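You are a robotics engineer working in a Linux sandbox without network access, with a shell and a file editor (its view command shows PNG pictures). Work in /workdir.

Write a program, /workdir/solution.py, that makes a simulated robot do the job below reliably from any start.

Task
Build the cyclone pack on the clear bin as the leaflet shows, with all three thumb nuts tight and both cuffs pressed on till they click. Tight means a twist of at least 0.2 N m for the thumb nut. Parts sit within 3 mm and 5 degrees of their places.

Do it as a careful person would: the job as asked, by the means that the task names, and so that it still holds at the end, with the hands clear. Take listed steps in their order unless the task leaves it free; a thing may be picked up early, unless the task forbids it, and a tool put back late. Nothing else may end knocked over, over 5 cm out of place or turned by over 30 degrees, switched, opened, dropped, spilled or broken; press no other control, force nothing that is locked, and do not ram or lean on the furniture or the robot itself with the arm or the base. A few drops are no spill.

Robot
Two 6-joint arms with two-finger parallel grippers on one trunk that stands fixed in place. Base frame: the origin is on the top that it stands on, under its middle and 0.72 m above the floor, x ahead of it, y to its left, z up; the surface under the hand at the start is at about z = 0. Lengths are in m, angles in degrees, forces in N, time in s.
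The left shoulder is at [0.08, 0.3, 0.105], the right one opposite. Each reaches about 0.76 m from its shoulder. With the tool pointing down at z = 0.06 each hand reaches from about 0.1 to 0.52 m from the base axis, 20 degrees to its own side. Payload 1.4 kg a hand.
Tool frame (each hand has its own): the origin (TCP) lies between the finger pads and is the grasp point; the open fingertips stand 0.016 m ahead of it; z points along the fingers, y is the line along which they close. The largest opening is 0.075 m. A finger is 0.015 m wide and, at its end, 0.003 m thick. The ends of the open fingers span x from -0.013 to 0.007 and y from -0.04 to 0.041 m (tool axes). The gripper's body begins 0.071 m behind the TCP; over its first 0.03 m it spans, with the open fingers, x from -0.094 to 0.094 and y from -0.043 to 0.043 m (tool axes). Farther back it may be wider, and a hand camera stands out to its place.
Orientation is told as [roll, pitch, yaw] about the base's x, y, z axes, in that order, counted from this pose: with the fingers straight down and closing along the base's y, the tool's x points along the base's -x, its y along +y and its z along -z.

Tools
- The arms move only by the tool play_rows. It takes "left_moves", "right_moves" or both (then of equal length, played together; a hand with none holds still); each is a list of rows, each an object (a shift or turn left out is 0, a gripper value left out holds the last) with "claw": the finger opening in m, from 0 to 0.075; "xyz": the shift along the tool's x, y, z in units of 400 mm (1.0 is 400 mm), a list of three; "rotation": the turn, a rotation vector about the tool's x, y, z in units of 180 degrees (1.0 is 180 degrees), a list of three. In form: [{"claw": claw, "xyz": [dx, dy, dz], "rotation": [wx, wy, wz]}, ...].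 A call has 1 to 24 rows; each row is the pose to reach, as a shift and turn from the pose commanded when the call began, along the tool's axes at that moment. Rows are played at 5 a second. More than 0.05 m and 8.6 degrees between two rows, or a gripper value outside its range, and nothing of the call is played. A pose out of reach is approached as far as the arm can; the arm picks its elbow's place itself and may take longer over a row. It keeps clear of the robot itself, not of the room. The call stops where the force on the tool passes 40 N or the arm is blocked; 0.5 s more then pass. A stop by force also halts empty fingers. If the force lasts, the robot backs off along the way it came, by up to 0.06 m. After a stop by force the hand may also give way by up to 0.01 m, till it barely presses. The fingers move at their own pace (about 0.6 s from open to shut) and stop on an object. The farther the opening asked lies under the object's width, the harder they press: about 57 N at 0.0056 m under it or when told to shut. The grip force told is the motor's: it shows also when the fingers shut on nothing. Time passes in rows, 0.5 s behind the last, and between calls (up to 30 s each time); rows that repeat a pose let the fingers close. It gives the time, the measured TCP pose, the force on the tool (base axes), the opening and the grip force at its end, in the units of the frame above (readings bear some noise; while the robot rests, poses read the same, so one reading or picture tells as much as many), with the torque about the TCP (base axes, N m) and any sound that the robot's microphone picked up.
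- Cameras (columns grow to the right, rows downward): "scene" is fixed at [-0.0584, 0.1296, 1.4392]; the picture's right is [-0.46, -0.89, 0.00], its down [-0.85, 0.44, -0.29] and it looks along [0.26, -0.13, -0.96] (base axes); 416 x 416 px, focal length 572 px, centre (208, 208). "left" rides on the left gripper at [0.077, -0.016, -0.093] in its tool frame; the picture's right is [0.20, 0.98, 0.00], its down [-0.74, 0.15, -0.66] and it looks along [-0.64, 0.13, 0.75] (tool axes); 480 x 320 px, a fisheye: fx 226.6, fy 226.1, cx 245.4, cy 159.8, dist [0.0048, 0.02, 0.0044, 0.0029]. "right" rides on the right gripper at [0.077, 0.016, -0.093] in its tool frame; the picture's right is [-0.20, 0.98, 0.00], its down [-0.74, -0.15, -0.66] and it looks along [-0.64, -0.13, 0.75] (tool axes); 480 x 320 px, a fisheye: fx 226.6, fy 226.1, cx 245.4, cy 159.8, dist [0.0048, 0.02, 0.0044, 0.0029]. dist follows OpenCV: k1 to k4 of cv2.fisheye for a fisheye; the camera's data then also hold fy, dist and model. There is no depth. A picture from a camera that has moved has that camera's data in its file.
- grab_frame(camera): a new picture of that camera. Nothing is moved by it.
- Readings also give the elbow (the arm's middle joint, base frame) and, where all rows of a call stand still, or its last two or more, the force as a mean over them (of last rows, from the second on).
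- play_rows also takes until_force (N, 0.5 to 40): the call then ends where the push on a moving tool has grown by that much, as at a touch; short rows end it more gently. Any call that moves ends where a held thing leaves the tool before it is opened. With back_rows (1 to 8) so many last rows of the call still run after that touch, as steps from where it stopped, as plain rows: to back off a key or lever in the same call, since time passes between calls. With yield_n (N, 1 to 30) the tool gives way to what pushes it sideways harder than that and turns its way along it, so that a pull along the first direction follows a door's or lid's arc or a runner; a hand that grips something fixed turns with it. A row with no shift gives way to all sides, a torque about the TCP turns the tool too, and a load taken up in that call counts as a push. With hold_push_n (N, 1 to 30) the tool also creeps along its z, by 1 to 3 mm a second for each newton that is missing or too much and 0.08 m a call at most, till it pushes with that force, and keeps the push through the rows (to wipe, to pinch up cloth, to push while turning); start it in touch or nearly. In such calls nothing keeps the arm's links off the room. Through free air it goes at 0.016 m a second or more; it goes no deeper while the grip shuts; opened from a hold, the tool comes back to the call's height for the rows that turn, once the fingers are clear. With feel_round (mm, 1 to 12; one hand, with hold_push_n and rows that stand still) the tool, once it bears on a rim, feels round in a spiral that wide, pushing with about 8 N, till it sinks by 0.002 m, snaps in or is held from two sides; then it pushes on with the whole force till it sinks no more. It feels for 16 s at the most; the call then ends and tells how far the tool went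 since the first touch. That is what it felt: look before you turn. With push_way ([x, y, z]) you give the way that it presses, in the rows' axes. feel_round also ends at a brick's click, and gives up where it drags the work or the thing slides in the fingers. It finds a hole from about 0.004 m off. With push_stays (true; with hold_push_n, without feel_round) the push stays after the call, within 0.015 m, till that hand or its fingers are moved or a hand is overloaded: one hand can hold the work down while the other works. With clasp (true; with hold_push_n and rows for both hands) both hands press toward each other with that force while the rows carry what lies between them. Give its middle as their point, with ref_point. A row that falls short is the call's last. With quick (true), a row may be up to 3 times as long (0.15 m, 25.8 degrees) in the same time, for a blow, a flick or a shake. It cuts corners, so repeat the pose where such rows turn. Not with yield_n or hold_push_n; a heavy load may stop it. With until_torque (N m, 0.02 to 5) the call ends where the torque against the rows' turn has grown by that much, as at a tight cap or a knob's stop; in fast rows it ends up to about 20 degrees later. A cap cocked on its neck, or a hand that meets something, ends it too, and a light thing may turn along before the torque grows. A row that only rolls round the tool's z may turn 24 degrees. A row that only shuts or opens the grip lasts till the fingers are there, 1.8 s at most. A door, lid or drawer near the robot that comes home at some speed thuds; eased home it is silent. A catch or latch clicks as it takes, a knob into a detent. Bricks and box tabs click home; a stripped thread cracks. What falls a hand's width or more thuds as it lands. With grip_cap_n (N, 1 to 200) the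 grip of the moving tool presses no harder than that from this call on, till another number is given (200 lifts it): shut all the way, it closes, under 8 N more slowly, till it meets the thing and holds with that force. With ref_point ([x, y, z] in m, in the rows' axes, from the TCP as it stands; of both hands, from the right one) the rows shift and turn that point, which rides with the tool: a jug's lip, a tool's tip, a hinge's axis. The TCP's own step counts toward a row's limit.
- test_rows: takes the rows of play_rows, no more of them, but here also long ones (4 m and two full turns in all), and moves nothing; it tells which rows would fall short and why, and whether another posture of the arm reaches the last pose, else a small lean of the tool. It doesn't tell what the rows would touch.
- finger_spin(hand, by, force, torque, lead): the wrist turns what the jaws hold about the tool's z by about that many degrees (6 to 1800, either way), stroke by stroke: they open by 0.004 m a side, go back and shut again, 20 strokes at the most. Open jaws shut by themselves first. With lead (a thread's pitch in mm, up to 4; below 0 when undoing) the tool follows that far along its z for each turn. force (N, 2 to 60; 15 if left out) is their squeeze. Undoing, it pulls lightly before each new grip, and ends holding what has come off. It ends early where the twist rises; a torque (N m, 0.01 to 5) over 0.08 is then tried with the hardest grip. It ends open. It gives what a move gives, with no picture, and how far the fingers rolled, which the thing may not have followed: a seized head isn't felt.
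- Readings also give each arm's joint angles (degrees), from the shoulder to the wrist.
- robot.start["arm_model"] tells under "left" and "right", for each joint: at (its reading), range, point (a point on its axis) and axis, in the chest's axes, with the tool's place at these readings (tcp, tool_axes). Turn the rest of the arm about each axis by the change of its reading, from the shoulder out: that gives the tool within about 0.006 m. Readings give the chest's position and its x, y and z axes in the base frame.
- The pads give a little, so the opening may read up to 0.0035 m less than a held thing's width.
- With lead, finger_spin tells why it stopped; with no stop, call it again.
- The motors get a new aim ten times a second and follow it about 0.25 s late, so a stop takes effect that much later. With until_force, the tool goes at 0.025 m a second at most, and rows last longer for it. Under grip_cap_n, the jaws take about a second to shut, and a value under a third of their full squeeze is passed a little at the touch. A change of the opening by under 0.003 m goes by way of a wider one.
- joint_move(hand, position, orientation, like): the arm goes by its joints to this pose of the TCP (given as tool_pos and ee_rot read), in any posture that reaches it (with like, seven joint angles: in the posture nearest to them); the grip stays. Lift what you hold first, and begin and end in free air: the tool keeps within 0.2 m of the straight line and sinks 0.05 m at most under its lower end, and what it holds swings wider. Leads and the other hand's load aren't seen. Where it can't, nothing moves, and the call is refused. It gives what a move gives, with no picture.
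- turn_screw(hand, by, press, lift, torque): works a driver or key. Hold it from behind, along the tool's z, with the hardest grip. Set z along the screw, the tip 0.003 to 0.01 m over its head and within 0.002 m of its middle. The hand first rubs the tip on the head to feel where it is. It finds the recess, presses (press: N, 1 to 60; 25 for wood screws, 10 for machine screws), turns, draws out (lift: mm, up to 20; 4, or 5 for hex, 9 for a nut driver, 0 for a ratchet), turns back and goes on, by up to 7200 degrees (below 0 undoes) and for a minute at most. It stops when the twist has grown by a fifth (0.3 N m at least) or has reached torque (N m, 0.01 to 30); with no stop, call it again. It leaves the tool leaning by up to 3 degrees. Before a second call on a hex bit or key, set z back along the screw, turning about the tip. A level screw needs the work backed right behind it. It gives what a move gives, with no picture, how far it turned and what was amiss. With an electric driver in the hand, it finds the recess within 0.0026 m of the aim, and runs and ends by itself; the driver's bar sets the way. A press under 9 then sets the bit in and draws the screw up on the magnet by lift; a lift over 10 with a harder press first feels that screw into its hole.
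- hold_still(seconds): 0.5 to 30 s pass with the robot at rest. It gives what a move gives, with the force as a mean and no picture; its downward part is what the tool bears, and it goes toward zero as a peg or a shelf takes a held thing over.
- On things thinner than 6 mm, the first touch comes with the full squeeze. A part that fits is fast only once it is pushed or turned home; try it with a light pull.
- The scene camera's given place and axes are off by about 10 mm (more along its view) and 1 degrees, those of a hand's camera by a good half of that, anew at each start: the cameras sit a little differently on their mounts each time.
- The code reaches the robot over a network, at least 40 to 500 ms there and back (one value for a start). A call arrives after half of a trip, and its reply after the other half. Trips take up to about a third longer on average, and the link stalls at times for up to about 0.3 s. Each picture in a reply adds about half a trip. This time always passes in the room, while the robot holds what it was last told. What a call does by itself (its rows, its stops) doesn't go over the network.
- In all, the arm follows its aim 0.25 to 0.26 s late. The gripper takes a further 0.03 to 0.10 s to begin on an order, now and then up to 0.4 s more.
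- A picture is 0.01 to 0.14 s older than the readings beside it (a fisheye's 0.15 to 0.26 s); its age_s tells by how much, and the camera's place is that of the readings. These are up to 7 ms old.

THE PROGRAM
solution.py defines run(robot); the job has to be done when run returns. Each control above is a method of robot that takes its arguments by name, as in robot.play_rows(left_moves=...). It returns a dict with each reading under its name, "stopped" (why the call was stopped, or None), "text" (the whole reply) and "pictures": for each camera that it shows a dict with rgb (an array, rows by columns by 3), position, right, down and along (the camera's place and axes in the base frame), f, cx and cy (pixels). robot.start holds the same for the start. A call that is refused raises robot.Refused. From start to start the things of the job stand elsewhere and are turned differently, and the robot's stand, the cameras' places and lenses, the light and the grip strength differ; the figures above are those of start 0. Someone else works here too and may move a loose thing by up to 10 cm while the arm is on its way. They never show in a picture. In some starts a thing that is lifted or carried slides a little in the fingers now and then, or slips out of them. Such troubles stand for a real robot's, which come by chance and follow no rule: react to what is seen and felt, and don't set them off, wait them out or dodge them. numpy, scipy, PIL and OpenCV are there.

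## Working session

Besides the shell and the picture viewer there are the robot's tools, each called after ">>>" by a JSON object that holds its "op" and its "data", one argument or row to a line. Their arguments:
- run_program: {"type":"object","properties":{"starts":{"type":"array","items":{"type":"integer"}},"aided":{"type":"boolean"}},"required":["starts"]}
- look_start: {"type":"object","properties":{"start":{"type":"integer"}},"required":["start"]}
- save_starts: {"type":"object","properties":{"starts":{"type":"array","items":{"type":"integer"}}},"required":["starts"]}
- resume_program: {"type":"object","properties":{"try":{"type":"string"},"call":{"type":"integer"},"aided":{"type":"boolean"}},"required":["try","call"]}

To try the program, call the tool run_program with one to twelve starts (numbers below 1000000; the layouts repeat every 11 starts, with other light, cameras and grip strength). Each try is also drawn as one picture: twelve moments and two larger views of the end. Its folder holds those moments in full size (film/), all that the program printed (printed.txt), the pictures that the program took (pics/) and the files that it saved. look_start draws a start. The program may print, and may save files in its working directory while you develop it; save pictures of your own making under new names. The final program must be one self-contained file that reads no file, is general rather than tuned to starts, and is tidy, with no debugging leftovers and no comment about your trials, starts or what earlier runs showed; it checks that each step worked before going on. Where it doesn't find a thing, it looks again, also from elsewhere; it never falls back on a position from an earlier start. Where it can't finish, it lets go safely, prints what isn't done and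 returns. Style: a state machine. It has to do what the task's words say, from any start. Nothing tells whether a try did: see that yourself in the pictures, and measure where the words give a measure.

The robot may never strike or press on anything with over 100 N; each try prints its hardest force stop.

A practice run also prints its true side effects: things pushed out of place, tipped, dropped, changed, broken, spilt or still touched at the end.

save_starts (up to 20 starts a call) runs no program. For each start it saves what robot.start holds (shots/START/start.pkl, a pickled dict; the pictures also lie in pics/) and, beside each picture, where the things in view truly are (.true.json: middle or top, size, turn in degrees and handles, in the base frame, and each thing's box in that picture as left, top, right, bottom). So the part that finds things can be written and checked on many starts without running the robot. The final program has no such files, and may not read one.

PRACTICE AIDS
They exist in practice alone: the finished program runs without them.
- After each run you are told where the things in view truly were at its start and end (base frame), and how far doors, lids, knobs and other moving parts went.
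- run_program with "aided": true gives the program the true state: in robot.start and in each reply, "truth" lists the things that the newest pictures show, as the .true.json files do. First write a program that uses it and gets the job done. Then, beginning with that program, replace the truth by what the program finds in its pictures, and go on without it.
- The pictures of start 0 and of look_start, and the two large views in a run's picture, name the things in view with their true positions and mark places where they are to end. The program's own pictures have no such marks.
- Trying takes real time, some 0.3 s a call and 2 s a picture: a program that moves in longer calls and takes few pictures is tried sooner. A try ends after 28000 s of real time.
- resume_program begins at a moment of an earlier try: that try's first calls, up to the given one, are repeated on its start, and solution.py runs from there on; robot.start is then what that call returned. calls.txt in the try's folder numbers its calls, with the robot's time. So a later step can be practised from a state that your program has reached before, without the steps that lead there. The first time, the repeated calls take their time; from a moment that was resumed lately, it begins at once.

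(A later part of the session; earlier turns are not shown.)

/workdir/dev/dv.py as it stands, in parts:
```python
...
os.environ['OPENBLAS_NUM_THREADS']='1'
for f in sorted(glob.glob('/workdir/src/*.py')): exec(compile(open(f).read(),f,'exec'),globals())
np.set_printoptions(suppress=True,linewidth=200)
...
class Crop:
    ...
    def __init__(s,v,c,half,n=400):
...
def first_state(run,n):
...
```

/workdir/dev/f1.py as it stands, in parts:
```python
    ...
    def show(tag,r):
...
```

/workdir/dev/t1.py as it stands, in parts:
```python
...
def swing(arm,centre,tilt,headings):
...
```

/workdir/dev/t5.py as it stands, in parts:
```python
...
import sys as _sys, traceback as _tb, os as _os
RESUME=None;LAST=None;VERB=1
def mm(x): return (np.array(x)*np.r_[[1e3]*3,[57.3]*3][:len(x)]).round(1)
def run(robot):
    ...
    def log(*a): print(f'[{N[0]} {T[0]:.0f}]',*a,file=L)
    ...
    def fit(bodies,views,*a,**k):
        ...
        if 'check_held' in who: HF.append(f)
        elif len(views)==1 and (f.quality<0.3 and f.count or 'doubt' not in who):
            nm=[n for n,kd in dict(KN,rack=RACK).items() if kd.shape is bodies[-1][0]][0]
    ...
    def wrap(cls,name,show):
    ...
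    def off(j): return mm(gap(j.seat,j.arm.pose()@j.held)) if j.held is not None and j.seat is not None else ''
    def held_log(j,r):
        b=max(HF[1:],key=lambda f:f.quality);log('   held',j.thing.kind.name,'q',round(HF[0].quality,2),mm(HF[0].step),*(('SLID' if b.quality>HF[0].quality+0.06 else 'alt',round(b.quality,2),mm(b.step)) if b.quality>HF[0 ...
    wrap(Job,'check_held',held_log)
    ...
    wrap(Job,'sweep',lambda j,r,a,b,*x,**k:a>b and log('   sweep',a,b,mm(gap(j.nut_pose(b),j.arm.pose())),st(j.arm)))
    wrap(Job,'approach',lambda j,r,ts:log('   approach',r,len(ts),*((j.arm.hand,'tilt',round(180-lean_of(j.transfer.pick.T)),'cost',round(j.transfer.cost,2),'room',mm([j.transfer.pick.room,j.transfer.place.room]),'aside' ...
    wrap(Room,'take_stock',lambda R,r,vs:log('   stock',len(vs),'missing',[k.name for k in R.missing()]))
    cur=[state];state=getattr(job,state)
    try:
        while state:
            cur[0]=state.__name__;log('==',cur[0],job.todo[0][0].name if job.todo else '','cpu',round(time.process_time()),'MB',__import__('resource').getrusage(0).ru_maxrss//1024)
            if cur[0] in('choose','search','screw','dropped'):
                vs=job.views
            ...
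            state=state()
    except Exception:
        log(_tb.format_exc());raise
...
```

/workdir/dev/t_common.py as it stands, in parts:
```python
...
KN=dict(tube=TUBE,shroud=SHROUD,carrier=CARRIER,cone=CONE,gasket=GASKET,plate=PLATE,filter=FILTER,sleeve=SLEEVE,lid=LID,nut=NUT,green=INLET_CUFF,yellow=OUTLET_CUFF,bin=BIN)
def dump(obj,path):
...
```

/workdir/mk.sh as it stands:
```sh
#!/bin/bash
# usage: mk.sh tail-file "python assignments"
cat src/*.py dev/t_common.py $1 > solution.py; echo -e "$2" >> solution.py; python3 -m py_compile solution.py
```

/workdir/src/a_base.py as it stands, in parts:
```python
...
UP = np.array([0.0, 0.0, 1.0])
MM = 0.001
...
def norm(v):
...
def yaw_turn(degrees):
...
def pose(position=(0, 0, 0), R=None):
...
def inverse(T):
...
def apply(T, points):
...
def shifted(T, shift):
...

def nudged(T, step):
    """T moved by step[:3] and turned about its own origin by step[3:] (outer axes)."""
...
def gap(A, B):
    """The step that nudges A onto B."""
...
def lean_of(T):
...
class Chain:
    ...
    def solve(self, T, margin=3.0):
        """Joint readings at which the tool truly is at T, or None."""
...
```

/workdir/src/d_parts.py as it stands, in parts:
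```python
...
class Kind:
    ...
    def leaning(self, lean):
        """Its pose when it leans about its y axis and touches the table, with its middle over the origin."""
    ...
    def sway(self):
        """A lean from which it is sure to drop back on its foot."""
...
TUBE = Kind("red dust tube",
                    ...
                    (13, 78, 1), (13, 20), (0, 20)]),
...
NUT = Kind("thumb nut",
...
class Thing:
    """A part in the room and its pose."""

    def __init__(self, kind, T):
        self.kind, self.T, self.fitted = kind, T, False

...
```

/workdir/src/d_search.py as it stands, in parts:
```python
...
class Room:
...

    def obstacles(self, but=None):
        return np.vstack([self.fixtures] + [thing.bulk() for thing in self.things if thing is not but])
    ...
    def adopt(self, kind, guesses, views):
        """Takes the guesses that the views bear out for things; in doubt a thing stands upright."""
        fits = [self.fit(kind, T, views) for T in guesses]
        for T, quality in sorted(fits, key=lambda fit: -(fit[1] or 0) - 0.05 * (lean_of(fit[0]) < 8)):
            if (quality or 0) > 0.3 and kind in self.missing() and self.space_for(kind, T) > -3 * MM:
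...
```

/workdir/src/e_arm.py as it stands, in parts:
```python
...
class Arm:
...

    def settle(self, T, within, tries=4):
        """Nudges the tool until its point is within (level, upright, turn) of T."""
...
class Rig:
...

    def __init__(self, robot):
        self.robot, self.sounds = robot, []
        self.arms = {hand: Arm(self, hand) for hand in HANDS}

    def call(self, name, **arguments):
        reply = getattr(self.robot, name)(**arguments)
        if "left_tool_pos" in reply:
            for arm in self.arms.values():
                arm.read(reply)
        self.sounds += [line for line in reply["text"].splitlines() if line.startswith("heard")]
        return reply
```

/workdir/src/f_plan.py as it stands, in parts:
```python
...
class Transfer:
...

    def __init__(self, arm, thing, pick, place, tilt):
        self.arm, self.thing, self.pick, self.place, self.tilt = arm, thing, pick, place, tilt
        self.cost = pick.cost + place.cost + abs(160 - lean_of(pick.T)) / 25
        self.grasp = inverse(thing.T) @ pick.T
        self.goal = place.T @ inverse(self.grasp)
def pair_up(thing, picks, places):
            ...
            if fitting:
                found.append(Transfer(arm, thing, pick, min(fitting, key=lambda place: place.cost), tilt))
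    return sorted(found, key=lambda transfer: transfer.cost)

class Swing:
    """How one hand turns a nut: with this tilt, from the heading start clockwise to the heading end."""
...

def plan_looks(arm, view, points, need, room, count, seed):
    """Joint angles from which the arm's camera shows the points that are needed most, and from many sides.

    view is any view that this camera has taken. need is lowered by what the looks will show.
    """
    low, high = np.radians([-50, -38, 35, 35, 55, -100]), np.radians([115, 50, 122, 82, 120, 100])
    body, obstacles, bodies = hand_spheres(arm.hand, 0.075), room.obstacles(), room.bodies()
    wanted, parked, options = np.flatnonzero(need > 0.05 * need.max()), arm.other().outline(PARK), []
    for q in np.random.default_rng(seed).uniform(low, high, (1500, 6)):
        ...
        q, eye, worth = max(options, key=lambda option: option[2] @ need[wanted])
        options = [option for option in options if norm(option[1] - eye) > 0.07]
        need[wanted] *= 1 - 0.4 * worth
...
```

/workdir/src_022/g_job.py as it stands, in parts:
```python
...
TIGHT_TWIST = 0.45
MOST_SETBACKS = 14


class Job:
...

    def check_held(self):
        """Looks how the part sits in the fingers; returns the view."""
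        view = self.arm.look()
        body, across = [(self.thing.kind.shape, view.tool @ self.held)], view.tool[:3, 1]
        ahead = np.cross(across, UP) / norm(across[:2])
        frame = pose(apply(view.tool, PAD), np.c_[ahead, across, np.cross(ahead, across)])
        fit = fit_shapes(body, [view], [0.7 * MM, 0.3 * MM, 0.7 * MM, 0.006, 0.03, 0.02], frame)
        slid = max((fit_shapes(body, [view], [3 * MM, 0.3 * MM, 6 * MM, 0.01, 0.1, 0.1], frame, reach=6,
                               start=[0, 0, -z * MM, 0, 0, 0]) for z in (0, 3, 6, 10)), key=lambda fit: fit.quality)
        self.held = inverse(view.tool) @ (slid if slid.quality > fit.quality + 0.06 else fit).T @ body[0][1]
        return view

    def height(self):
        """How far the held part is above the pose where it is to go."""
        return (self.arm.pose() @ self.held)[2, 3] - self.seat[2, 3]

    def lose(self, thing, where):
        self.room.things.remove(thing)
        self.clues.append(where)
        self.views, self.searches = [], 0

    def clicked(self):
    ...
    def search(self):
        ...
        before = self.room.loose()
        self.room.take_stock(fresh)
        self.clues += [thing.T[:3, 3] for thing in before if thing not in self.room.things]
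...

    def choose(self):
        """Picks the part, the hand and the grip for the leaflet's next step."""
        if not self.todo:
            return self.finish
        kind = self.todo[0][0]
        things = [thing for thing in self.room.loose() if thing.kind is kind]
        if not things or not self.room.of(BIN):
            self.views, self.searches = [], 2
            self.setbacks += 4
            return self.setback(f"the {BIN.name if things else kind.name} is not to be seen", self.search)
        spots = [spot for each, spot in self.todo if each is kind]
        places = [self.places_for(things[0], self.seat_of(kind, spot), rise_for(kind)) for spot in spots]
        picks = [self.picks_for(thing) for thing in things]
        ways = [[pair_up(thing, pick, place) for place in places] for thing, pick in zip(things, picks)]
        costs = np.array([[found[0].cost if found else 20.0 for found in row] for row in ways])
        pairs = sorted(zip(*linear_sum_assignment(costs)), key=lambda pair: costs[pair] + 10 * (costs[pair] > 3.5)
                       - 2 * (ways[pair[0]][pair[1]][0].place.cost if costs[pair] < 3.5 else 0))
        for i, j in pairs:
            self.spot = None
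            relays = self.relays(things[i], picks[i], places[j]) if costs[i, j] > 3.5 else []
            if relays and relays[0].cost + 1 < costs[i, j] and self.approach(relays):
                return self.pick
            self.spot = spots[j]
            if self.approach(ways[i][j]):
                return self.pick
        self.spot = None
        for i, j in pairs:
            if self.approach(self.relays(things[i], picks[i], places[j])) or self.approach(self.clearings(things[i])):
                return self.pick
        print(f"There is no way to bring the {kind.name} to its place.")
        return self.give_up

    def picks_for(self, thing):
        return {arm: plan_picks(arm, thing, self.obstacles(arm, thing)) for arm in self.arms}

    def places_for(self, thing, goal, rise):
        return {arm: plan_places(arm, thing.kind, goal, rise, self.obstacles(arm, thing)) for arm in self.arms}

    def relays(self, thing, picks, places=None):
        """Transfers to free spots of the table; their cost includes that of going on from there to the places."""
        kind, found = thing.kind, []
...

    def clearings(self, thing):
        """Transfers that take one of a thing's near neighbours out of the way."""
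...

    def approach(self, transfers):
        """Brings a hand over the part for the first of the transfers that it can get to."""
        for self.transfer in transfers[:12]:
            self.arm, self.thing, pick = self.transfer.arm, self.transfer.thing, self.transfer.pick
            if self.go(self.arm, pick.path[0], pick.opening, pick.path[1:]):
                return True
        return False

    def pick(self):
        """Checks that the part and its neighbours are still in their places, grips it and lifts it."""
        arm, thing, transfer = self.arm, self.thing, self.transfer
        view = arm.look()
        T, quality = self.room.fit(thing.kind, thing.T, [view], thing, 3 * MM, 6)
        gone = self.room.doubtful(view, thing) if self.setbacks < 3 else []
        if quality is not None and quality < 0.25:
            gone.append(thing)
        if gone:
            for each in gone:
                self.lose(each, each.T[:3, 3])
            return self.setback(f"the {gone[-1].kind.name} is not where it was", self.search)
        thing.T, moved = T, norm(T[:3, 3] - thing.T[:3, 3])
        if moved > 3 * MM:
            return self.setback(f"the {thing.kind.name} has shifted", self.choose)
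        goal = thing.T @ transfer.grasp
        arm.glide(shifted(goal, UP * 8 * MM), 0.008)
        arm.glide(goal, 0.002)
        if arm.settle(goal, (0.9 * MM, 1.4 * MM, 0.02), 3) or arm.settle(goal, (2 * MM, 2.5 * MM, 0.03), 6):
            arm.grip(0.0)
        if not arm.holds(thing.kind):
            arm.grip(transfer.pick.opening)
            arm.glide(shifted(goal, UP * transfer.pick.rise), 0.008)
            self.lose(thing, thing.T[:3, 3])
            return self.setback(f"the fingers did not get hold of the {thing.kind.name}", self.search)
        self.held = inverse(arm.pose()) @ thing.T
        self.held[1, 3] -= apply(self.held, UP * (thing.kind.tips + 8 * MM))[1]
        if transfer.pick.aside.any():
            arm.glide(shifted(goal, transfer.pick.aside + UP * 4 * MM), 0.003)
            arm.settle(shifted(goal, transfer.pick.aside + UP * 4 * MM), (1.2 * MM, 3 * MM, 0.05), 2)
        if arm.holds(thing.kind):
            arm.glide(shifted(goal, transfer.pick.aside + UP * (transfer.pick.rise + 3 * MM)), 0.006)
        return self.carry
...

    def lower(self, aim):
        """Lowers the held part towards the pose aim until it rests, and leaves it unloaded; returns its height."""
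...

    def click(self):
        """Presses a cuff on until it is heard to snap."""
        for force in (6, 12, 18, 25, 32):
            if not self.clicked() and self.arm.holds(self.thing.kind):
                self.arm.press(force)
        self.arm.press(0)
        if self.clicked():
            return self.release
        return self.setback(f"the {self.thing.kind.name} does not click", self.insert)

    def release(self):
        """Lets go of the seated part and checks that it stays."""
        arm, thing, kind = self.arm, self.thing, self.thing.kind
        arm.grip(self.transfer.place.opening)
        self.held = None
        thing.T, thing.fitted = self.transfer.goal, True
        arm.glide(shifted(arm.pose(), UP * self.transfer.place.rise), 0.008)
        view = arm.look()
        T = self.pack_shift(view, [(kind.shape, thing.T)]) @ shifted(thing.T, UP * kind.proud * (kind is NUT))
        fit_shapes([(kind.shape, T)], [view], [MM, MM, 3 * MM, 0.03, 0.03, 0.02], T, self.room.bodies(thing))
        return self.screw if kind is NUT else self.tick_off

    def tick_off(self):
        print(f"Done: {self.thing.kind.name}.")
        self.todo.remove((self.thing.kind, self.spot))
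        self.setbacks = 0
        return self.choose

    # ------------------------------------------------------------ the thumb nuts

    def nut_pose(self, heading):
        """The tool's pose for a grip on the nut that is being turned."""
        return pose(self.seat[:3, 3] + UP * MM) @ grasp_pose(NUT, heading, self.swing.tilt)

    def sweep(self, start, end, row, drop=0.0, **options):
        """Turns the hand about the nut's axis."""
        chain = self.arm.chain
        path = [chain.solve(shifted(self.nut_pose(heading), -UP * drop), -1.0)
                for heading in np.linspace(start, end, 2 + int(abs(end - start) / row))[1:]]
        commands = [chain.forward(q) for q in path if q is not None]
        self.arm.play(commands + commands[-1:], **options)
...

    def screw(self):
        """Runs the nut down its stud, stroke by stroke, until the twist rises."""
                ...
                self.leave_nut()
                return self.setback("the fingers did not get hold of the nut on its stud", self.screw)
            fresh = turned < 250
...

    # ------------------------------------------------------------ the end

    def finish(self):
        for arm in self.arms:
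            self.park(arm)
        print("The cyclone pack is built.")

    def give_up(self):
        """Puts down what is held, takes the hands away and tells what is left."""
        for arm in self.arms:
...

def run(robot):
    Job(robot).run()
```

```bash
cd /workdir; python3 - <<'E'
def sub(path,old,new,cnt=1):
    s=open(path).read();assert s.count(old)>=1,(path,old);assert cnt!=1 or s.count(old)==1,(path,old,s.count(old));open(path,'w').write(s.replace(old,new))
def between(path,a,b,new):
    s=open(path).read();i=s.index(a);j=s.index(b,i);open(path,'w').write(s[:i]+new+s[j:])
S='src/d_search.py'
sub(S,'''in doubt a thing stands upright."""''','''in doubt a thing is not upside down."""''')
sub(S,"-(fit[1] or 0) - 0.05 * (lean_of(fit[0]) < 8))","0.12 * (lean_of(fit[0]) > 172) - (fit[1] or 0))")
J='src/g_job.py'
between(J,'    def __init__(self, robot):','    def obstacles(self','''    def __init__(self, robot):
        self.rig, self.room = Rig(robot), Room()
        self.arms = list(self.rig.arms.values())
        self.todo = [(kind, spot) for kind, spots in LEAFLET_STEPS for spot in spots]
        self.setbacks, self.searches = 0, 0
        self.views, self.clues, self.bad_poses, self.nuts_to_check, self.sample_view = [], [], [], [], {}
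        self.arm = self.thing = self.spot = self.transfer = self.seat = self.swing = None
        self.gripped = self.held = None

    def run(self):
        state = self.survey
        while state and self.setbacks <= MOST_SETBACKS + 3:
            try:
                state = state()
            except self.rig.robot.Refused as refusal:
                for arm in self.arms:
                    arm.in_step = False
                state = self.setback(f"the robot refused a move ({refusal})", self.resume)
        if self.todo:
            print("Not done: " + ", ".join(kind.name for kind, _ in self.todo) + ".")
        else:
            print("The cyclone pack is built.")

    # ------------------------------------------------------------ helpers

    def setback(self, text, state):
        """Goes on with state, unless the present step has gone wrong too often."""
        print(f"Setback: {text}.")
        self.setbacks += 1
        if self.setbacks <= MOST_SETBACKS:
            return state
        return self.finish if self.held is None else self.put_back

    def resume(self):
        """Takes the work up again after a step that was broken off."""
        if self.held is not None:
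            return self.put_back
        if self.thing and self.thing.fitted and (self.thing.kind, self.spot) in self.todo:
            return self.verify
        return self.choose if self.sample_view else self.survey

''')
between(J,'    def check_held(self):','    def height(self):','''    def check_held(self):
        """Looks how the part sits in the fingers; returns the view."""
        view = self.arm.look()
        T, across = view.tool @ self.gripped, view.tool[:3, 1]
        ahead = np.cross(across, UP) / norm(across[:2])
        body, frame = [(self.thing.kind.shape, T)], pose(apply(view.tool, PAD), np.c_[ahead, across, np.cross(ahead, across)])
        fit = fit_shapes(body, [view], [0.7 * MM, 0.3 * MM, 0.7 * MM, 0.006, 0.03, 0.02], frame)
        slid = max((fit_shapes(body, [view], [3 * MM, 0.3 * MM, 6 * MM, 0.01, 0.1, 0.1], frame, reach=6,
                               start=[0, 0, -z * MM, 0, 0, 0]) for z in (0, 3, 6, 10)), key=lambda fit: fit.quality)
        if slid.quality > max(1.6 * fit.quality, fit.quality + 0.17):
            self.held = self.gripped = inverse(view.tool) @ slid.T @ T
        else:
            self.held = inverse(view.tool) @ at_height(fit.T @ T, T[2, 3])
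        return view

''')
sub(J,'''    def lose(self, thing, where):
        self.room.things.remove(thing)
''','''    def lose(self, thing, where):
        """Forgets a thing's pose, to search for it round where."""
        self.room.things.remove(thing)
        thing.fitted = False
''')
sub(J,"self.room.take_stock(fresh)","self.room.take_stock(fresh, fallen_too=True)")
between(J,'    def choose(self):','    def clearings(self','''    def choose(self):
        """Picks the part, the hand and the grip for the leaflet's next step."""
        if not self.todo:
            return self.finish
        kind = self.todo[0][0]
        things = [thing for thing in self.room.loose() if thing.kind is kind]
        if not things or not self.room.of(BIN):
            self.views, self.searches = [], 2
            self.setbacks += 4
            return self.setback(f"the {BIN.name if things else kind.name} is not to be seen", self.search)
        spots = [spot for each, spot in self.todo if each is kind]
        places = [self.places_for(things[0], self.seat_of(kind, spot), rise_for(kind)) for spot in spots]
        picks = [self.picks_for(thing) for thing in things]
        ways = [[pair_up(thing, pick, place) for place in places] for thing, pick in zip(things, picks)]
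        costs = np.array([[found[0].cost if found else 20.0 for found in row] for row in ways])
        pairs = sorted(zip(*linear_sum_assignment(costs)), key=lambda pair: costs[pair] + 10 * (costs[pair] > 3.5)
                       - 2 * (ways[pair[0]][pair[1]][0].place.cost if costs[pair] < 3.5 else 0))
        for i, j in pairs:
            self.spot = None
            relays = self.relays(things[i], picks[i], places[j]) if costs[i, j] > 3.5 else []
            if relays and relays[0].cost + 1 < costs[i, j] and self.approach(relays):
                return self.pick
            self.spot = spots[j]
            if self.approach(ways[i][j]):
                return self.pick
        self.spot = None
        for i, j in pairs:
            if self.approach(self.relays(things[i], picks[i], places[j])) or self.approach(self.clearings(things[i])):
                return self.pick
        for thing in things:
            self.lose(thing, thing.T[:3, 3])
        self.setbacks += 4
        return self.setback(f"there is no way to bring the {kind.name} to its place", self.search)

    def picks_for(self, thing):
        return {arm: plan_picks(arm, thing, self.obstacles(arm, thing)) for arm in self.arms}

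    def places_for(self, thing, goal, rise, picks=None):
        """The ways to set a thing down at goal, with any upright grip or with the tilts of these picks."""
        tilts = {arm: {tilt for tilt, _ in picks[arm]} if picks else TILTS for arm in self.arms}
        return {arm: plan_places(arm, thing.kind, goal, rise, self.obstacles(arm, thing), tilts[arm])
                for arm in self.arms}

    def free_spots(self, thing, but=None):
        """Poses of free spots of the table, the roomiest and nearest to the thing first."""
        spots = [pose([x, y, 0]) for x in np.arange(0.16, 0.52, 0.04) for y in np.arange(-0.32, 0.33, 0.04)]
        spaces = [min(0.045, self.room.space_for(thing.kind, spot, but)) for spot in spots]
        ranks = [norm(spot[:3, 3] - thing.T[:3, 3]) - 10 * space for spot, space in zip(spots, spaces)]
        return [spots[k] for k in np.argsort(ranks) if spaces[k] > 0.012]

    def relays(self, thing, picks, places=None):
        """Transfers to free spots of the table; their cost includes that of going on from there to the places."""
        if not any(picks.values()):
            return []
        if not thing.upright():
            return self.standings(thing, picks) or self.layings(thing, picks)
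        found = []
        for count, goal in enumerate(self.free_spots(thing)[:40]):
            if len(found) >= 6 and count >= 8:
                break
            transfers = pair_up(thing, picks, self.places_for(thing, goal, 0.03, picks))[:2]
            if transfers:
                there = Thing(thing.kind, goal)
                again = {arm: plan_picks(arm, there, self.obstacles(arm, thing)) for arm in self.arms}
                found += with_onward(transfers, pair_up(there, again, places or again))
        return sorted(found, key=lambda transfer: transfer.cost)

    def standings(self, thing, picks, enough=8):
        """Transfers that stand a fallen part up on a free spot."""
        kind, found = thing.kind, []
        picks = {arm: {key: pick for key, pick in picks[arm].items() if abs(key[0]) < 60 + kind.sway()} for arm in picks}
        rests = [np.eye(4)] + [pose(R=yaw_turn(yaw)) @ kind.leaning(kind.sway()) for yaw in range(0, 360, 20)]
        for spot in self.free_spots(thing)[::2] if any(picks.values()) else []:
            transfers = [transfer for rest in rests
                         for transfer in pair_up(thing, picks, self.places_for(thing, spot @ rest, 0.03, picks))]
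            found += sorted(transfers, key=lambda transfer: transfer.cost)[:2]
            if len(found) >= enough:
                break
        return sorted(found, key=lambda transfer: transfer.cost)

    def layings(self, thing, picks):
        """Transfers that lay a fallen part down in such a way that it can then be stood up."""
        kind, found = thing.kind, []
        for spot in self.free_spots(thing)[::3]:
            for yaw in range(0, 360, 30):
                there = Thing(kind, spot @ pose(R=yaw_turn(yaw)) @ kind.leaning(kind.lying))
                if self.room.space_for(kind, there.T) > 0.015:
                    transfers = pair_up(thing, picks, self.places_for(thing, there.T, 0.03, picks))[:1]
                    if transfers:
                        again = {arm: plan_picks(arm, there, self.obstacles(arm, thing)) for arm in self.arms}
                        found += with_onward(transfers, self.standings(there, again, 1))
            if len(found) >= 5:
                break
        return sorted(found, key=lambda transfer: transfer.cost)

''')
between(J,'    def approach(self','    def lower(self','''    def approach(self, transfers):
        """Brings a hand over the part for the first of the transfers that it can get to."""
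        def went_wrong(transfer):
            return sum(norm(gap(T, reach.T) * [1, 1, 1, 0.06, 0.06, 0.06]) < 0.02
                       for T in self.bad_poses for reach in (transfer.pick, transfer.place))

        for self.transfer in sorted(transfers, key=went_wrong)[:12]:
            self.arm, self.thing, pick = self.transfer.arm, self.transfer.thing, self.transfer.pick
            deeper = self.arm.chain.solve(shifted(pick.T, -5 * MM * UP), 0.0)
            if self.go(self.arm, pick.path[0], pick.opening, [pick.path[1] if deeper is None else deeper]):
                return True
        return False

    def pick(self):
        """Checks that the part and its neighbours are still in their places, grips it and lifts it."""
        arm, thing, pick = self.arm, self.thing, self.transfer.pick
        view = arm.look()
        T, quality = self.room.fit(thing.kind, thing.T, [view], thing, 3 * MM, 6)
        gone = self.room.doubtful(view, thing) if self.setbacks < 3 else []
        if quality is not None and quality < 0.25:
            gone.append(thing)
        if gone:
            for each in gone:
                self.lose(each, each.T[:3, 3])
            return self.setback(f"the {gone[-1].kind.name} is not where it was", self.search)
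        thing.T, moved = T, norm(T[:3, 3] - thing.T[:3, 3])
        if moved > 3 * MM:
            return self.setback(f"the {thing.kind.name} has shifted", self.choose)
        goal = thing.T @ self.transfer.grasp
        arm.glide(shifted(goal, UP * 8 * MM), 0.008)
        if not arm.stopped:
            arm.glide(goal, 0.002)
        if not arm.stopped and (arm.settle(goal, (0.9 * MM, 1.4 * MM, 0.02), 3)
                                or arm.settle(goal, (2 * MM, 2.5 * MM, 0.03), 6)):
            arm.grip(0.0)
        if not arm.holds(thing.kind):
            arm.grip(pick.opening)
            arm.rise_to(shifted(goal, UP * pick.rise))
            self.bad_poses.append(pick.T)
            self.lose(thing, thing.T[:3, 3])
            return self.setback(f"the fingers did not get hold of the {thing.kind.name}", self.search)
        self.gripped = inverse(arm.pose()) @ thing.T
        self.gripped[1, 3] -= apply(self.gripped, UP * (thing.kind.tips + 8 * MM))[1]
        self.held = self.gripped
        if pick.aside.any():
            arm.glide(shifted(goal, pick.aside + UP * 4 * MM), 0.003)
            arm.settle(shifted(goal, pick.aside + UP * 4 * MM), (1.2 * MM, 3 * MM, 0.05), 2)
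        if arm.holds(thing.kind):
            arm.glide(shifted(goal, pick.aside + UP * (pick.rise + 3 * MM)), 0.006)
        return self.carry

    def carry(self):
        """Takes the part to just above its place."""
        if self.arm.holds(self.thing.kind):
            self.check_held()
            if self.bring_to(self.transfer):
                return self.insert if self.spot else self.set_down
        if not self.arm.holds(self.thing.kind):
            return self.dropped
        return self.setback(f"the way is barred for the {self.thing.kind.name}", self.put_back)

    def bring_to(self, transfer):
        """Moves the held part over the transfer's goal; returns whether it got there."""
        arm, place = self.arm, transfer.place
        self.transfer, self.seat = transfer, transfer.goal
        tops = [arm.chain.solve(shifted(transfer.goal, UP * place.rise) @ inverse(self.held), 1.0), place.path[0]]
        return any(top is not None and arm.holds(self.thing.kind) and self.go(arm, top) for top in tops)

    def put_back(self):
        """Takes a part that cannot be fitted with this grip to a free spot of the table."""
        arm, thing, old = self.arm, self.thing, self.transfer
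        self.bad_poses.append(old.place.T)
        self.spot = None
        if self.seat is old.goal or norm((arm.pose() @ self.held)[:2, 3] - old.goal[:2, 3]) < 0.01:
            arm.rise_to(shifted(old.goal, UP * old.place.rise) @ inverse(self.held))
        picks = {arm: {(old.tilt, old.bearing): old.pick}, arm.other(): {}}
        start = Thing(thing.kind, old.pick.T @ inverse(old.grasp))
        rests = [np.eye(4)] if thing.upright() else [
            pose(R=yaw_turn(yaw)) @ thing.kind.leaning(lean_of(thing.T)) for yaw in range(0, 360, 30)]
        for spot, rest in itertools.product(self.free_spots(thing, thing)[:30], rests):
            for transfer in pair_up(start, picks, self.places_for(thing, spot @ rest, 0.03, picks)):
                if self.bring_to(transfer):
                    return self.set_down
            if not arm.holds(thing.kind):
                return self.dropped
        arm.shift(-UP * (arm.pose() @ self.held)[2, 3], 0.005, until_force=10)
        arm.grip(old.pick.opening)
        return self.dropped

    def dropped(self):
        """The part has left the fingers, perhaps into its place."""
        arm, thing = self.arm, self.thing
        where, self.held = (arm.pose() @ self.held)[:3, 3], None
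        text = f"the {thing.kind.name} slipped out of the fingers"
        if self.spot and norm(where[:2] - self.transfer.goal[:2, 3]) < 0.012:
            arm.rise_to(shifted(self.transfer.place.T, UP * self.transfer.place.rise))
            thing.T, thing.fitted = self.transfer.goal, True
            return self.setback(text, self.verify)
        arm.rise_to(shifted(arm.pose(), UP * 0.03))
        self.lose(thing, where)
        return self.setback(text, self.search)

    def set_down(self):
        """Sets the part on the table, to be gripped anew."""
        arm, thing = self.arm, self.thing
        above = shifted(self.seat, UP * 6 * MM)
        arm.glide(above @ inverse(self.held), 0.006)
        if arm.holds(thing.kind):
            self.check_held()
            arm.settle(above @ inverse(self.held), (2 * MM, 2.5 * MM, 0.01))
            self.lower(self.seat)
        if not arm.holds(thing.kind):
            return self.dropped
        had_fallen = not thing.upright()
        thing.T = shifted(self.seat, ((arm.pose() @ self.held)[:3, 3] - self.seat[:3, 3]) * [1, 1, 0])
        arm.grip(self.transfer.place.opening)
        self.held = None
        arm.rise_to(shifted(arm.pose(), UP * max(0.03, self.transfer.pick.rise)))
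        if had_fallen:
            self.lose(thing, thing.T[:3, 3])
        return self.setback(f"the {thing.kind.name} needs a new grip", self.search if had_fallen else self.choose)

    def insert(self):
        """Lines the part up over its guides and lowers it; where it sticks, tries again a little aside."""
        arm, kind = self.arm, self.thing.kind
        hover = kind.entry - kind.seat + 5 * MM
        across = arm.pose()[:3, 1] * [1, 1, 0]
        self.rig.sounds.clear()
        for attempt, (ahead, aside) in enumerate(FEELING_STEPS):
            if self.height() > hover + 15 * MM:
                self.check_held()
            if not hover - 3 * MM < self.height() < hover + 8 * MM:
                arm.glide(shifted(self.seat, UP * hover) @ inverse(self.held), 0.006)
            if not arm.holds(kind):
                return self.dropped
            view = self.check_held()
            seen = self.pack_shift(view, [(kind.shape, view.tool @ self.held)]) @ self.transfer.goal
            self.seat = at_height(seen, self.transfer.goal[2, 3])
            aim = shifted(self.seat, (ahead * np.cross(across, UP) + aside * across) * MM)
            arm.settle(shifted(aim, UP * hover) @ inverse(self.held), (0.5 * MM, 2.5 * MM, 0.007), 5)
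            lowest = self.lower(aim)
            seated = kind.proud + (1.3 + 0.3 * min(attempt, 2) if kind is NUT else 3) * MM
            if arm.holds(kind) and seated < lowest < kind.entry - kind.seat - 3 * MM:
                arm.press(10)
                lowest = self.height() + MM
                arm.press(0)
            if not arm.holds(kind):
                return self.dropped
            if lowest < seated:
                return self.click if kind in CUFFS else self.release
            print(f"The {kind.name} sticks {lowest / MM:.0f} mm above its seat.")
            hover = min(hover + 2 * MM, self.height() + 7 * MM)
        self.setbacks += 2
        return self.setback(f"the {kind.name} does not go in", self.put_back)

''')
between(J,'    def click(self','    # ------------------------------------------------------------ the thumb','''    def click(self):
        """Presses a cuff on until it is heard to snap."""
        for force in (6, 12, 18, 25, 32):
            if not self.clicked() and self.arm.holds(self.thing.kind):
                self.arm.press(force)
        self.arm.press(0)
        if self.clicked():
            return self.release
        if not self.arm.holds(self.thing.kind):
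            return self.dropped
        return self.setback(f"the {self.thing.kind.name} does not click",
                            self.put_back if self.setbacks % 3 == 2 else self.insert)

    def release(self):
        """Lets go of the seated part."""
        self.arm.grip(self.transfer.place.opening)
        self.held = None
        self.thing.T, self.thing.fitted = self.transfer.goal, True
        self.arm.rise_to(shifted(self.arm.pose(), UP * self.transfer.place.rise))
        return self.verify

    def sighting(self, view):
        """The pose in which a view shows the part that was fitted last, and how surely (None: it cannot tell)."""
        kind, others = self.thing.kind, self.room.bodies(self.thing)
        shift = self.pack_shift(view, [(kind.shape, self.thing.T)])
        T = shift @ self.thing.T
        fit = max((fit_shapes([(kind.shape, T)], [view], [MM, MM, 3 * MM, 0.03, 0.03, 0.02], T, others,
                              start=[0, 0, z, 0, 0, 0]) for z in {0, kind.proud}), key=lambda fit: fit.quality)
        sureness = fit.quality + 0.1 * has_colour(kind, fit.T @ T, [view], others)
        return inverse(shift) @ fit.T @ T, sureness if fit.count > 18 else None

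    def verify(self):
        """Checks that the part has stayed in its place, from more sides if one view leaves a doubt."""
        arm, thing, kind = self.arm, self.thing, self.thing.kind

        def is_low(T):
            return T[2, 3] - kind.seat - kind.proud < 3 * MM and lean_of(T) < 4.5

        T, sureness = self.sighting(arm.look())
        if (sureness or 0) < 0.42 or not is_low(T):
            top = apply(thing.T, [UP * kind.height])
            looks = plan_looks(arm, self.sample_view[arm], top, np.ones(1), self.room, 3, self.setbacks, thing)
            found = [self.sighting(arm.look()) for q in looks if self.go(arm, q, OPEN)]
            found = sorted([pair for pair in found if pair[1] is not None], key=lambda pair: pair[1])
            T, sureness = found[len(found) // 2] if found else (T, sureness)
        if sureness is not None and sureness < 0.37:
            self.lose(thing, thing.T[:3, 3])
            return self.setback(f"the {kind.name} is not in its place", self.search)
        if not is_low(T) or (kind in CUFFS and not self.clicked()):
            thing.T, thing.fitted = pose(T[:3, 3], thing.T[:3, :3]), False
            return self.setback(f"the {kind.name} does not sit right", self.choose)
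        return self.screw if kind is NUT else self.tick_off

    def tick_off(self):
        """Ends a step; when the last nut is tight, the others are tried once more."""
        kind = self.thing.kind
        if kind is NUT and not self.nuts_to_check and not any(thing.kind is NUT for thing in self.room.loose()) \\
                and [each for each, _ in self.todo].count(NUT) == 1:
            self.nuts_to_check = [self.thing] + [nut for nut in self.room.of(NUT) if nut is not self.thing]
        if len(self.nuts_to_check) > 1:
            self.thing = self.nuts_to_check.pop()
            return self.screw
        print(f"Done: {kind.name}.")
        self.todo.remove((kind, self.spot))
        self.setbacks, self.bad_poses = 0, []
        return self.choose

''')
sub(J,'''        else:
            return self.give_up
        arm, start, end''','''        else:
            self.setbacks += 4
            return self.setback("no hand can get to the nut", self.verify)
        arm, start, end''')
sub(J,'''on its stud", self.screw)''','''on its stud", self.verify)''')
sub(J,'''        view = arm.look()
        T = self.pack_shift(view, [(NUT.shape, self.thing.T)]) @ self.thing.T
        fit_shapes([(NUT.shape, T)], [view], [0.5 * MM, 0.5 * MM, 3 * MM, 0, 0, 0], T, self.room.bodies(self.thing))
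        twist = 0.0
''','''        T, sureness = self.sighting(arm.look())
        if (sureness or 0) > 0.42 and T[2, 3] > NUT.seat + 3 * MM:
            return self.setback("the nut is stiff before it is down", self.screw)
        twist = 0.0
''')
between(J,'    def finish(self','def run(robot)','''    def finish(self):
        """Takes the hands away."""
        for arm in self.arms:
            self.park(arm)


''')
sub(J,'''MOST_SETBACKS = 14
''','''MOST_SETBACKS = 16
CUFFS = (INLET_CUFF, OUTLET_CUFF)
FEELING_STEPS = [(0, 0), (0, 0), (1.4, 0), (-1.4, 0), (0, 1.3), (0, -1.3), (2.8, 0), (-2.8, 0)]
''')
sub('src/a_base.py','def nudged(T, step):','''def at_height(T, z):
    return shifted(T, UP * (z - T[2, 3]))


def nudged(T, step):''')
A='src/e_arm.py'
sub(A,'''    def settle(self''','''    def rise_to(self, T):
        """Goes straight up to the height of T."""
        self.get_in_step()
        self.glide(at_height(self.pose(), max(T[2, 3], self.pose()[2, 3])), 0.008)

    def settle(self''')
F='src/f_plan.py'
sub(F,'''place, tilt):
        self.arm, self.thing, self.pick, self.place, self.tilt = arm, thing, pick, place, tilt
''','''place, tilt, bearing):
        self.arm, self.thing, self.pick, self.place, self.tilt, self.bearing = arm, thing, pick, place, tilt, bearing
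''')
sub(F,"place.cost), tilt))","place.cost), tilt, bearing))")
sub(F,'''class Swing:''','''def with_onward(transfers, onward):
    """The transfers with the cost of the best onward one added; none if there is no way onward."""
    for transfer in transfers * bool(onward):
        transfer.cost += onward[0].cost
    return transfers * bool(onward)


class Swing:''')
sub(F,"room, count, seed):","room, count, seed, but=None):")
sub(F,"room.obstacles(), room.bodies()\n","room.obstacles(), room.bodies(but)\n")
sub(F,"view is any view that this camera has taken. need is lowered by what the looks will show.","view is any view that this camera has taken. need is lowered by what the looks will show. The thing\n    but hides nothing.")
E
python3 -c "exec(open('/workdir/dev/dv.py').read())"
```

```text
(no output)
```

```bash
cd /workdir; cat > dev/ed.py <<'E'
def sub(path,old,new,cnt=1):
    s=open(path).read();assert s.count(old)>=1,(path,old);assert cnt!=1 or s.count(old)==1,(path,old,s.count(old));open(path,'w').write(s.replace(old,new))
def between(path,a,b,new):
    s=open(path).read();i=s.index(a);j=s.index(b,i);open(path,'w').write(s[:i]+new+s[j:])
B,FIT,GA,P,S,A,F,J=['/workdir/src/'+n+'.py' for n in 'a_base c_fit c_gauge d_parts d_search e_arm f_plan g_job'.split()]
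E
python3 - <<'E'
exec(open('/workdir/dev/ed.py').read())
sub(A,'''        self.get_in_step()
        self.glide(at_height''','''        self.glide(at_height''')
sub(F,"self.grasp = inverse(thing.T) @ pick.T","self.grasp = grasp_pose(thing.kind, bearing, tilt)")
sub(J,"if self.seat is old.goal or norm(","if norm(")
sub(J,"        start = Thing(thing.kind, old.pick.T @ inverse(old.grasp))\n","")
sub(J,"pair_up(start, picks,","pair_up(thing, picks,")
sub(J,'''        state = self.survey
        while state and self.setbacks <= MOST_SETBACKS + 3:
            try:
                state = state()
            except self.rig.robot.Refused as refusal:
                for arm''','''        state, refusals = self.survey, 0
        while state and refusals <= 2 * MOST_SETBACKS:
            try:
                state = state()
            except self.rig.robot.Refused as refusal:
                refusals += 1
                for arm''')
between(J,'    def tick_off(self','    # ------------------------------------------------------------ the thumb','''    def tick_off(self):
        """Ends a step; when the last nut is tight, the others are to be tried once more."""
        print(f"Done: {self.thing.kind.name}.")
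        self.todo.remove((self.thing.kind, self.spot))
        self.setbacks, self.bad_poses = 0, []
        if self.thing.kind is NUT and self.todo[0][0] is not NUT:
            self.nuts_to_check = [nut for nut in self.room.of(NUT) if nut is not self.thing]
        return self.choose

''')
sub(J,'''        if not self.todo:
            return self.finish
        kind = self.todo[0][0]
''','''        if self.nuts_to_check:
            self.thing, self.spot = self.nuts_to_check.pop(), None
            return self.reach_nut
        if not self.todo:
            return self.finish
        kind = self.todo[0][0]
''')
sub(J,"return self.screw if kind is NUT else self.tick_off","return self.reach_nut if kind is NUT else self.tick_off")
between(J,'    def screw(self','    # ------------------------------------------------------------ the end','''    def reach_nut(self):
        """Brings the hand that has the widest swing over the nut."""
        centre = self.thing.T[:3, 3]
        swings = [swing for arm in self.arms for swing in plan_swings(arm, centre, self.obstacles(arm, self.thing))]
        for self.swing in sorted(swings, key=lambda swing: -swing.worth):
            self.arm, reach = self.swing.arm, self.swing.reach
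            if self.go(self.arm, reach.path[0], reach.opening, reach.path[1:]):
                return self.screw if self.spot else self.tighten
        self.setbacks += 4
        return self.setback("no hand can get to the nut", self.verify)

    def screw(self):
        """Runs the nut down its stud, stroke by stroke, until the twist rises."""
        arm, nut, start, end = self.arm, self.thing, self.swing.start, self.swing.end
        foot = self.pack_shift(arm.look(), [(NUT.shape, nut.T)]) @ nut.T
        for _ in range(0, 10 * 360, start - end):
            self.seat = shifted(foot, UP * max(0.0, NUT.proud - THREAD_PITCH * nut.turned / 360))
            if not self.grip_nut():
                self.leave_nut()
                return self.setback("the fingers did not get hold of the nut on its stud", self.verify)
            fresh = nut.turned < 250
            self.sweep(start, end, 4 if fresh else 7.5, (5 if fresh else 1) * MM, until_torque=0.35)
            if arm.stopped:
                self.leave_nut()
                return self.tighten
            nut.turned += start - end
            arm.grip(self.swing.reach.opening)
            self.sweep(end, start, 7.5)
        self.leave_nut()
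        nut.turned = 0
        self.setbacks += 3
        return self.setback("the nut turns without getting tight", self.verify)

    def tighten(self):
        """Turns the nut on in small steps until its twist is well above what counts as tight."""
        arm, nut, start = self.arm, self.thing, self.swing.start
        if not self.go(arm, self.swing.reach.path[0]):
            return self.setback("the hand cannot get back to the nut", self.reach_nut)
        view = arm.look()
        self.seat = self.pack_shift(view, [(NUT.shape, nut.T)]) @ nut.T
        T, sureness = self.sighting(view)
        if (sureness or 0) > 0.42 and T[2, 3] > NUT.seat + 3 * MM and nut.turned < 4 * 360:
            return self.setback("the hand was stopped before the nut is down", self.screw)
        twist = 0.0
        if self.grip_nut():
            for heading in np.arange(start, start - 36, -3):
                self.sweep(heading, heading - 3, 2)
                twist = max(twist, arm.moment[2])
                if twist > TIGHT_TWIST:
                    break
        self.leave_nut()
        if twist < 0.75 * TIGHT_TWIST:
            return self.setback("the nut is not tight yet", self.screw)
        print(f"The nut took a twist of {twist:.2f} N m.")
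        return self.tick_off if self.spot else self.choose

''')
sub(P,"self.kind, self.T, self.fitted = kind, T, False","self.kind, self.T, self.fitted, self.turned = kind, T, False, 0")
sub(P,'''"""A part in the room and its pose."""''','''"""A part in the room: its pose, whether it is in the pack, and how far it has been screwed on."""''')
# dev wrapper
W='/workdir/dev/t5.py'
sub(W,"RESUME=None;LAST=None;VERB=1","RESUME=None;LAST=None;VERB=1;DROPS=None;SLIPS={}")
sub(W,"'SLID' if b.quality>HF[0].quality+0.06 else","'SLID' if b.quality>max(1.6*HF[0].quality,HF[0].quality+0.17) else")
sub(W,"    wrap(Room,'take_stock',lambda R,r,vs:log('   stock',len(vs),'missing',[k.name for k in R.missing()]))",
"""    wrap(Room,'take_stock',lambda R,r,vs,**k:log('   stock',len(vs),'missing',[k.name for k in R.missing()],'fallen',[(t.kind.name,mm(t.middle()),round(lean_of(t.T))) for t in R.things if not t.upright()]))
    wrap(Job,'sighting',lambda j,r,v:log('   sighting',mm(gap(j.thing.T,r[0])),r[1] and round(r[1],2)))""")
sub(W,"elif len(views)==1 and (","elif len(views)==1 and 'sighting' not in who and 'guesses' not in who and 'listcomp' not in who and (")
sub(W,"'tilt',round(180-lean_of(j.transfer.pick.T)),","'tilt',j.transfer.tilt,'goal',mm(j.transfer.goal[:3,3]),round(lean_of(j.transfer.goal)),")
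sub(W,"('choose','search','screw','dropped')","('choose','search','reach_nut','dropped')")
between(W,"    try:\n        while state:","    except Exception:",'''    START=int(_os.getcwd().split('start')[-1])
    def step(state):
        cur[0]=state.__name__;log('==',cur[0],job.todo[0][0].name if job.todo else '','cpu',round(time.process_time()),'MB',__import__('resource').getrusage(0).ru_maxrss//1024)
        if cur[0] in('choose','search','reach_nut','dropped'):
            vs=job.views
            if cur[0]!='search': job.views=[]
            dump((N[0],cur[0],job),f'state{N[0]}.pkl');job.views=vs
        try: return state()
        except robot.Refused as e:
            log(_tb.format_exc())
            for a in job.arms: a.in_step=False
            return job.setback('refused',job.resume)
    def until(state,*names):
        while state and state.__name__ not in names: state=step(state)
        return state
    def truth(kind): log('   TRUTH',[{k:v for k,v in t.items() if k not in('name','box')} for t in TR if t['name']==kind.name])
    def drop(kind,lean,z):
        job.setbacks=0;job.bad_poses=[];job.spot=None;job.todo=[(kind,None)];rng=np.random.default_rng(START);log('#### DROP',kind.name,lean,z)
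        for _ in range(3):
            found=[]
            for th in [t for t in job.room.loose() if t.kind is kind and t.upright()]:
                picks=job.picks_for(th)
                spots=sorted(job.free_spots(th),key=lambda s:-job.room.space_for(kind,s))[:12]
                for s in spots:
                    for yaw in rng.permutation(12)*30:
                        found+=pair_up(th,picks,job.places_for(th,shifted(s,UP*z)@pose(R=yaw_turn(yaw))@kind.leaning(lean),0.01,picks))[:1]
                        if found: break
                    if len(found)>3: break
                if found: break
            if not job.approach(found): log('cannot');return
            s=until(job.pick,'set_down','choose','finish')
            if s and s.__name__=='set_down': break
        else: return
        job.arm.grip(min(0.075,kind.width+0.012));job.arm.grip(0.0)
        old=[t for t in job.room.things if t is not job.thing];until(job.dropped,'choose','finish')
        for _ in range(5):
            truth(kind);new=[t for t in job.room.loose() if t.kind is kind and (t not in old)]
            log('#### FOUND',[(mm(t.middle()),round(lean_of(t.T))) for t in new])
            new=[t for t in new if not t.upright()]
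            if not new: return
            job.spot=None;t0=time.process_time();ts=job.relays(new[0],job.picks_for(new[0]));log('   planned',len(ts),round(time.process_time()-t0))
            if not (job.approach(ts) or job.approach(job.clearings(new[0]))): log('#### NO WAY');return
            until(job.pick,'choose','finish')
    slips=list(SLIPS.get(START,[]));travel0=Arm.travel
    def travel(a,path,claw=None,pace=1.0):
        if slips and cur[0]=='carry' and job.spot and KN[slips[0]] is job.thing.kind:
            slips.pop(0);log('#### SLIP');travel0(a,[path[0] if len(path)>1 else (a.q*2+path[0])/3],claw,pace);a.grip(min(0.075,job.thing.kind.width+0.012));a.grip(0.0);return False
        return travel0(a,path,claw,pace)
    Arm.travel=travel
    try:
        if DROPS:
            until(state,'choose')
            for name,lean,z in DROPS[START]: drop(KN[name],lean,z)
            state=job.finish
        while state:
            if LAST is not None and len(job.todo)<=LAST: break
            state=step(state)
        print('left:',[k.name for k,_ in job.todo])
''')
E
cat > dev/drops.txt <<'E'
DROPS={1:[('cone',0,.12),('nut',65,.06),('green',65,.06)],2:[('nut',0,.2),('yellow',65,.06),('tube',0,.15)],3:[('filter',65,.06),('cone',0,.15),('nut',0,.15)],4:[('sleeve',65,.06),('nut',65,.1),('yellow',0,.2)],5:[('shroud',60,.06),('green',0,.2),('cone',0,.1)],6:[('tube',45,.06),('nut',0,.2),('lid',0,.2)],7:[('nut',75,.03),('gasket',0,.2),('filter',0,.2)],8:[('yellow',65,.1),('shroud',0,.2),('nut',65,.08)],9:[('green',65,.1),('plate',0,.2),('cone',0,.2)],10:[('nut',0,.25),('sleeve',0,.2),('carrier',0,.2)]}
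E
./mk.sh dev/t5.py "$(cat dev/drops.txt)"; cat > dev/r6.py <<'E'
exec(open('/workdir/dev/dv.py').read())
# offline: righting plans for fallen parts in a real layout
job,V=first_state('022',int(sys.argv[1]));R=job.room;rng=np.random.default_rng(1)
for kind in (CONE,NUT,INLET_CUFF,OUTLET_CUFF,TUBE,FILTER,SLEEVE,SHROUD):
    th=R.of(kind)[0];T0=th.T;out=[]
    spots=[s for s in job.free_spots(th,th) if R.space_for(kind,s,th)>0.03]
    for lean in (kind.lying,)*4+(180,):
        th.T=spots[rng.integers(len(spots))]@pose(R=yaw_turn(rng.uniform(0,360)))@kind.leaning(lean);t=time.time()
        picks=job.picks_for(th);ts=job.relays(th,picks)
        out.append(f'{sum(map(len,picks.values()))}p '+(f'{ts[0].tilt}->{lean_of(ts[0].goal):.0f} c{ts[0].cost:.1f}' if ts else 'NONE')+f' {time.time()-t:.0f}s')
    th.T=T0;print(kind.name,round(kind.sway()),' | '.join(out),flush=True)
for th in R.of(LID):
    w=pair_up(th,job.picks_for(th),job.places_for(th,job.seat_of(LID,(0,0)),rise_for(LID)));print('lid',len(w),w and (w[0].tilt,w[0].cost))
E
timeout 550 python3 dev/r6.py 3
```

```text
purple cone 4 15p 96->75 c1.3 31s | 11p -54->4 c1.1 4s | 12p -66->75 c2.9 21s | 12p -42->4 c4.0 3s | 264p NONE 6s
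thumb nut 18 5p -72->90 c2.7 35s | 15p 108->90 c2.6 55s | 12p -72->90 c1.6 41s | 18p 66->18 c1.7 4s | 231p NONE 8s
green inlet cuff 17 29p 60->17 c1.3 5s | 15p -60->17 c2.4 3s | 1p -108->90 c6.0 12s | 15p -60->17 c1.0 3s | 267p NONE 6s
yellow outlet cuff 20 1p 60->20 c1.7 1s | 4p -48->20 c3.1 2s | 2p -120->90 c4.8 13s | 5p 66->20 c2.3 2s | 11p NONE 3s
red dust tube 9 28p -66->9 c0.9 3s | 18p 120->99 c1.5 12s | 20p 120->99 c1.8 9s | 14p 66->9 c1.1 2s | 274p 144->99 c2.4 12s
white pleated filter 22 11p -54->22 c1.6 4s | 7p -84->90 c2.6 20s | 7p 108->90 c1.3 12s | 19p 72->22 c0.7 3s | 184p -132->90 c5.8 8s
blue foam sleeve 25 18p 90->90 c2.3 24s | 19p 90->90 c2.3 23s | 14p 78->25 c1.2 2s | 24p -54->25 c1.2 4s | 217p NONE 7s
mesh shroud 19 24p 66->19 c1.4 4s | 18p -78->19 c1.3 2s | 24p -66->19 c1.0 5s | 24p 78->19 c0.7 4s | 271p 144->90 c3.2 11s
lid 18 (32, np.float64(0.5175643443064447))
```

```bash
cd /workdir; python3 - <<'E'
exec(open('/workdir/dev/ed.py').read())
between(J,'    def layings(self','    def clearings(self','''    def layings(self, thing, picks):
        """Transfers that lay a fallen part down in such a way that it can then be stood up."""
        kind, found = thing.kind, []
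        steep = kind.leaning(max(kind.lying, min(lean_of(thing.T), 107)))
        for spot in self.free_spots(thing)[::3]:
            for yaw in range(0, 360, 30):
                there = Thing(kind, spot @ pose(R=yaw_turn(yaw)) @ kind.leaning(kind.lying))
                if self.room.space_for(kind, there.T) > 0.015:
                    places = self.places_for(thing, spot @ pose(R=yaw_turn(yaw)) @ steep, 0.03, picks)
                    transfers = pair_up(thing, picks, places)[:1]
                    if transfers:
                        again = {arm: plan_picks(arm, there, self.obstacles(arm, thing)) for arm in self.arms}
                        found += with_onward(transfers, self.standings(there, again, 1))
            if len(found) >= 5:
                break
        return sorted(found, key=lambda transfer: transfer.cost)

''')
E
sed -i 's/(kind.lying,)\*4+(180,)/(180,180)/' dev/r6.py; timeout 550 python3 dev/r6.py 5; ./mk.sh dev/t5.py "$(cat dev/drops.txt)"
```

```text
purple cone 4 132p 156->107 c2.8 28s | 125p 156->107 c1.7 10s
thumb nut 18 131p 156->107 c3.4 36s | 19p 156->107 c2.6 28s
green inlet cuff 17 92p 156->107 c4.3 17s | 174p 156->107 c2.8 18s
yellow outlet cuff 20 105p -138->107 c4.5 16s | 152p -138->107 c4.6 28s
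red dust tube 9 126p 150->107 c2.6 13s | 304p 150->107 c1.9 19s
white pleated filter 22 90p 156->107 c3.2 16s | 204p -138->107 c3.4 14s
blue foam sleeve 25 91p 156->107 c1.5 20s | 215p 162->107 c1.8 24s
mesh shroud 19 151p 162->107 c1.5 16s | 171p 162->107 c1.5 17s
lid 27 (26, np.float64(0.41003266919625914))
```

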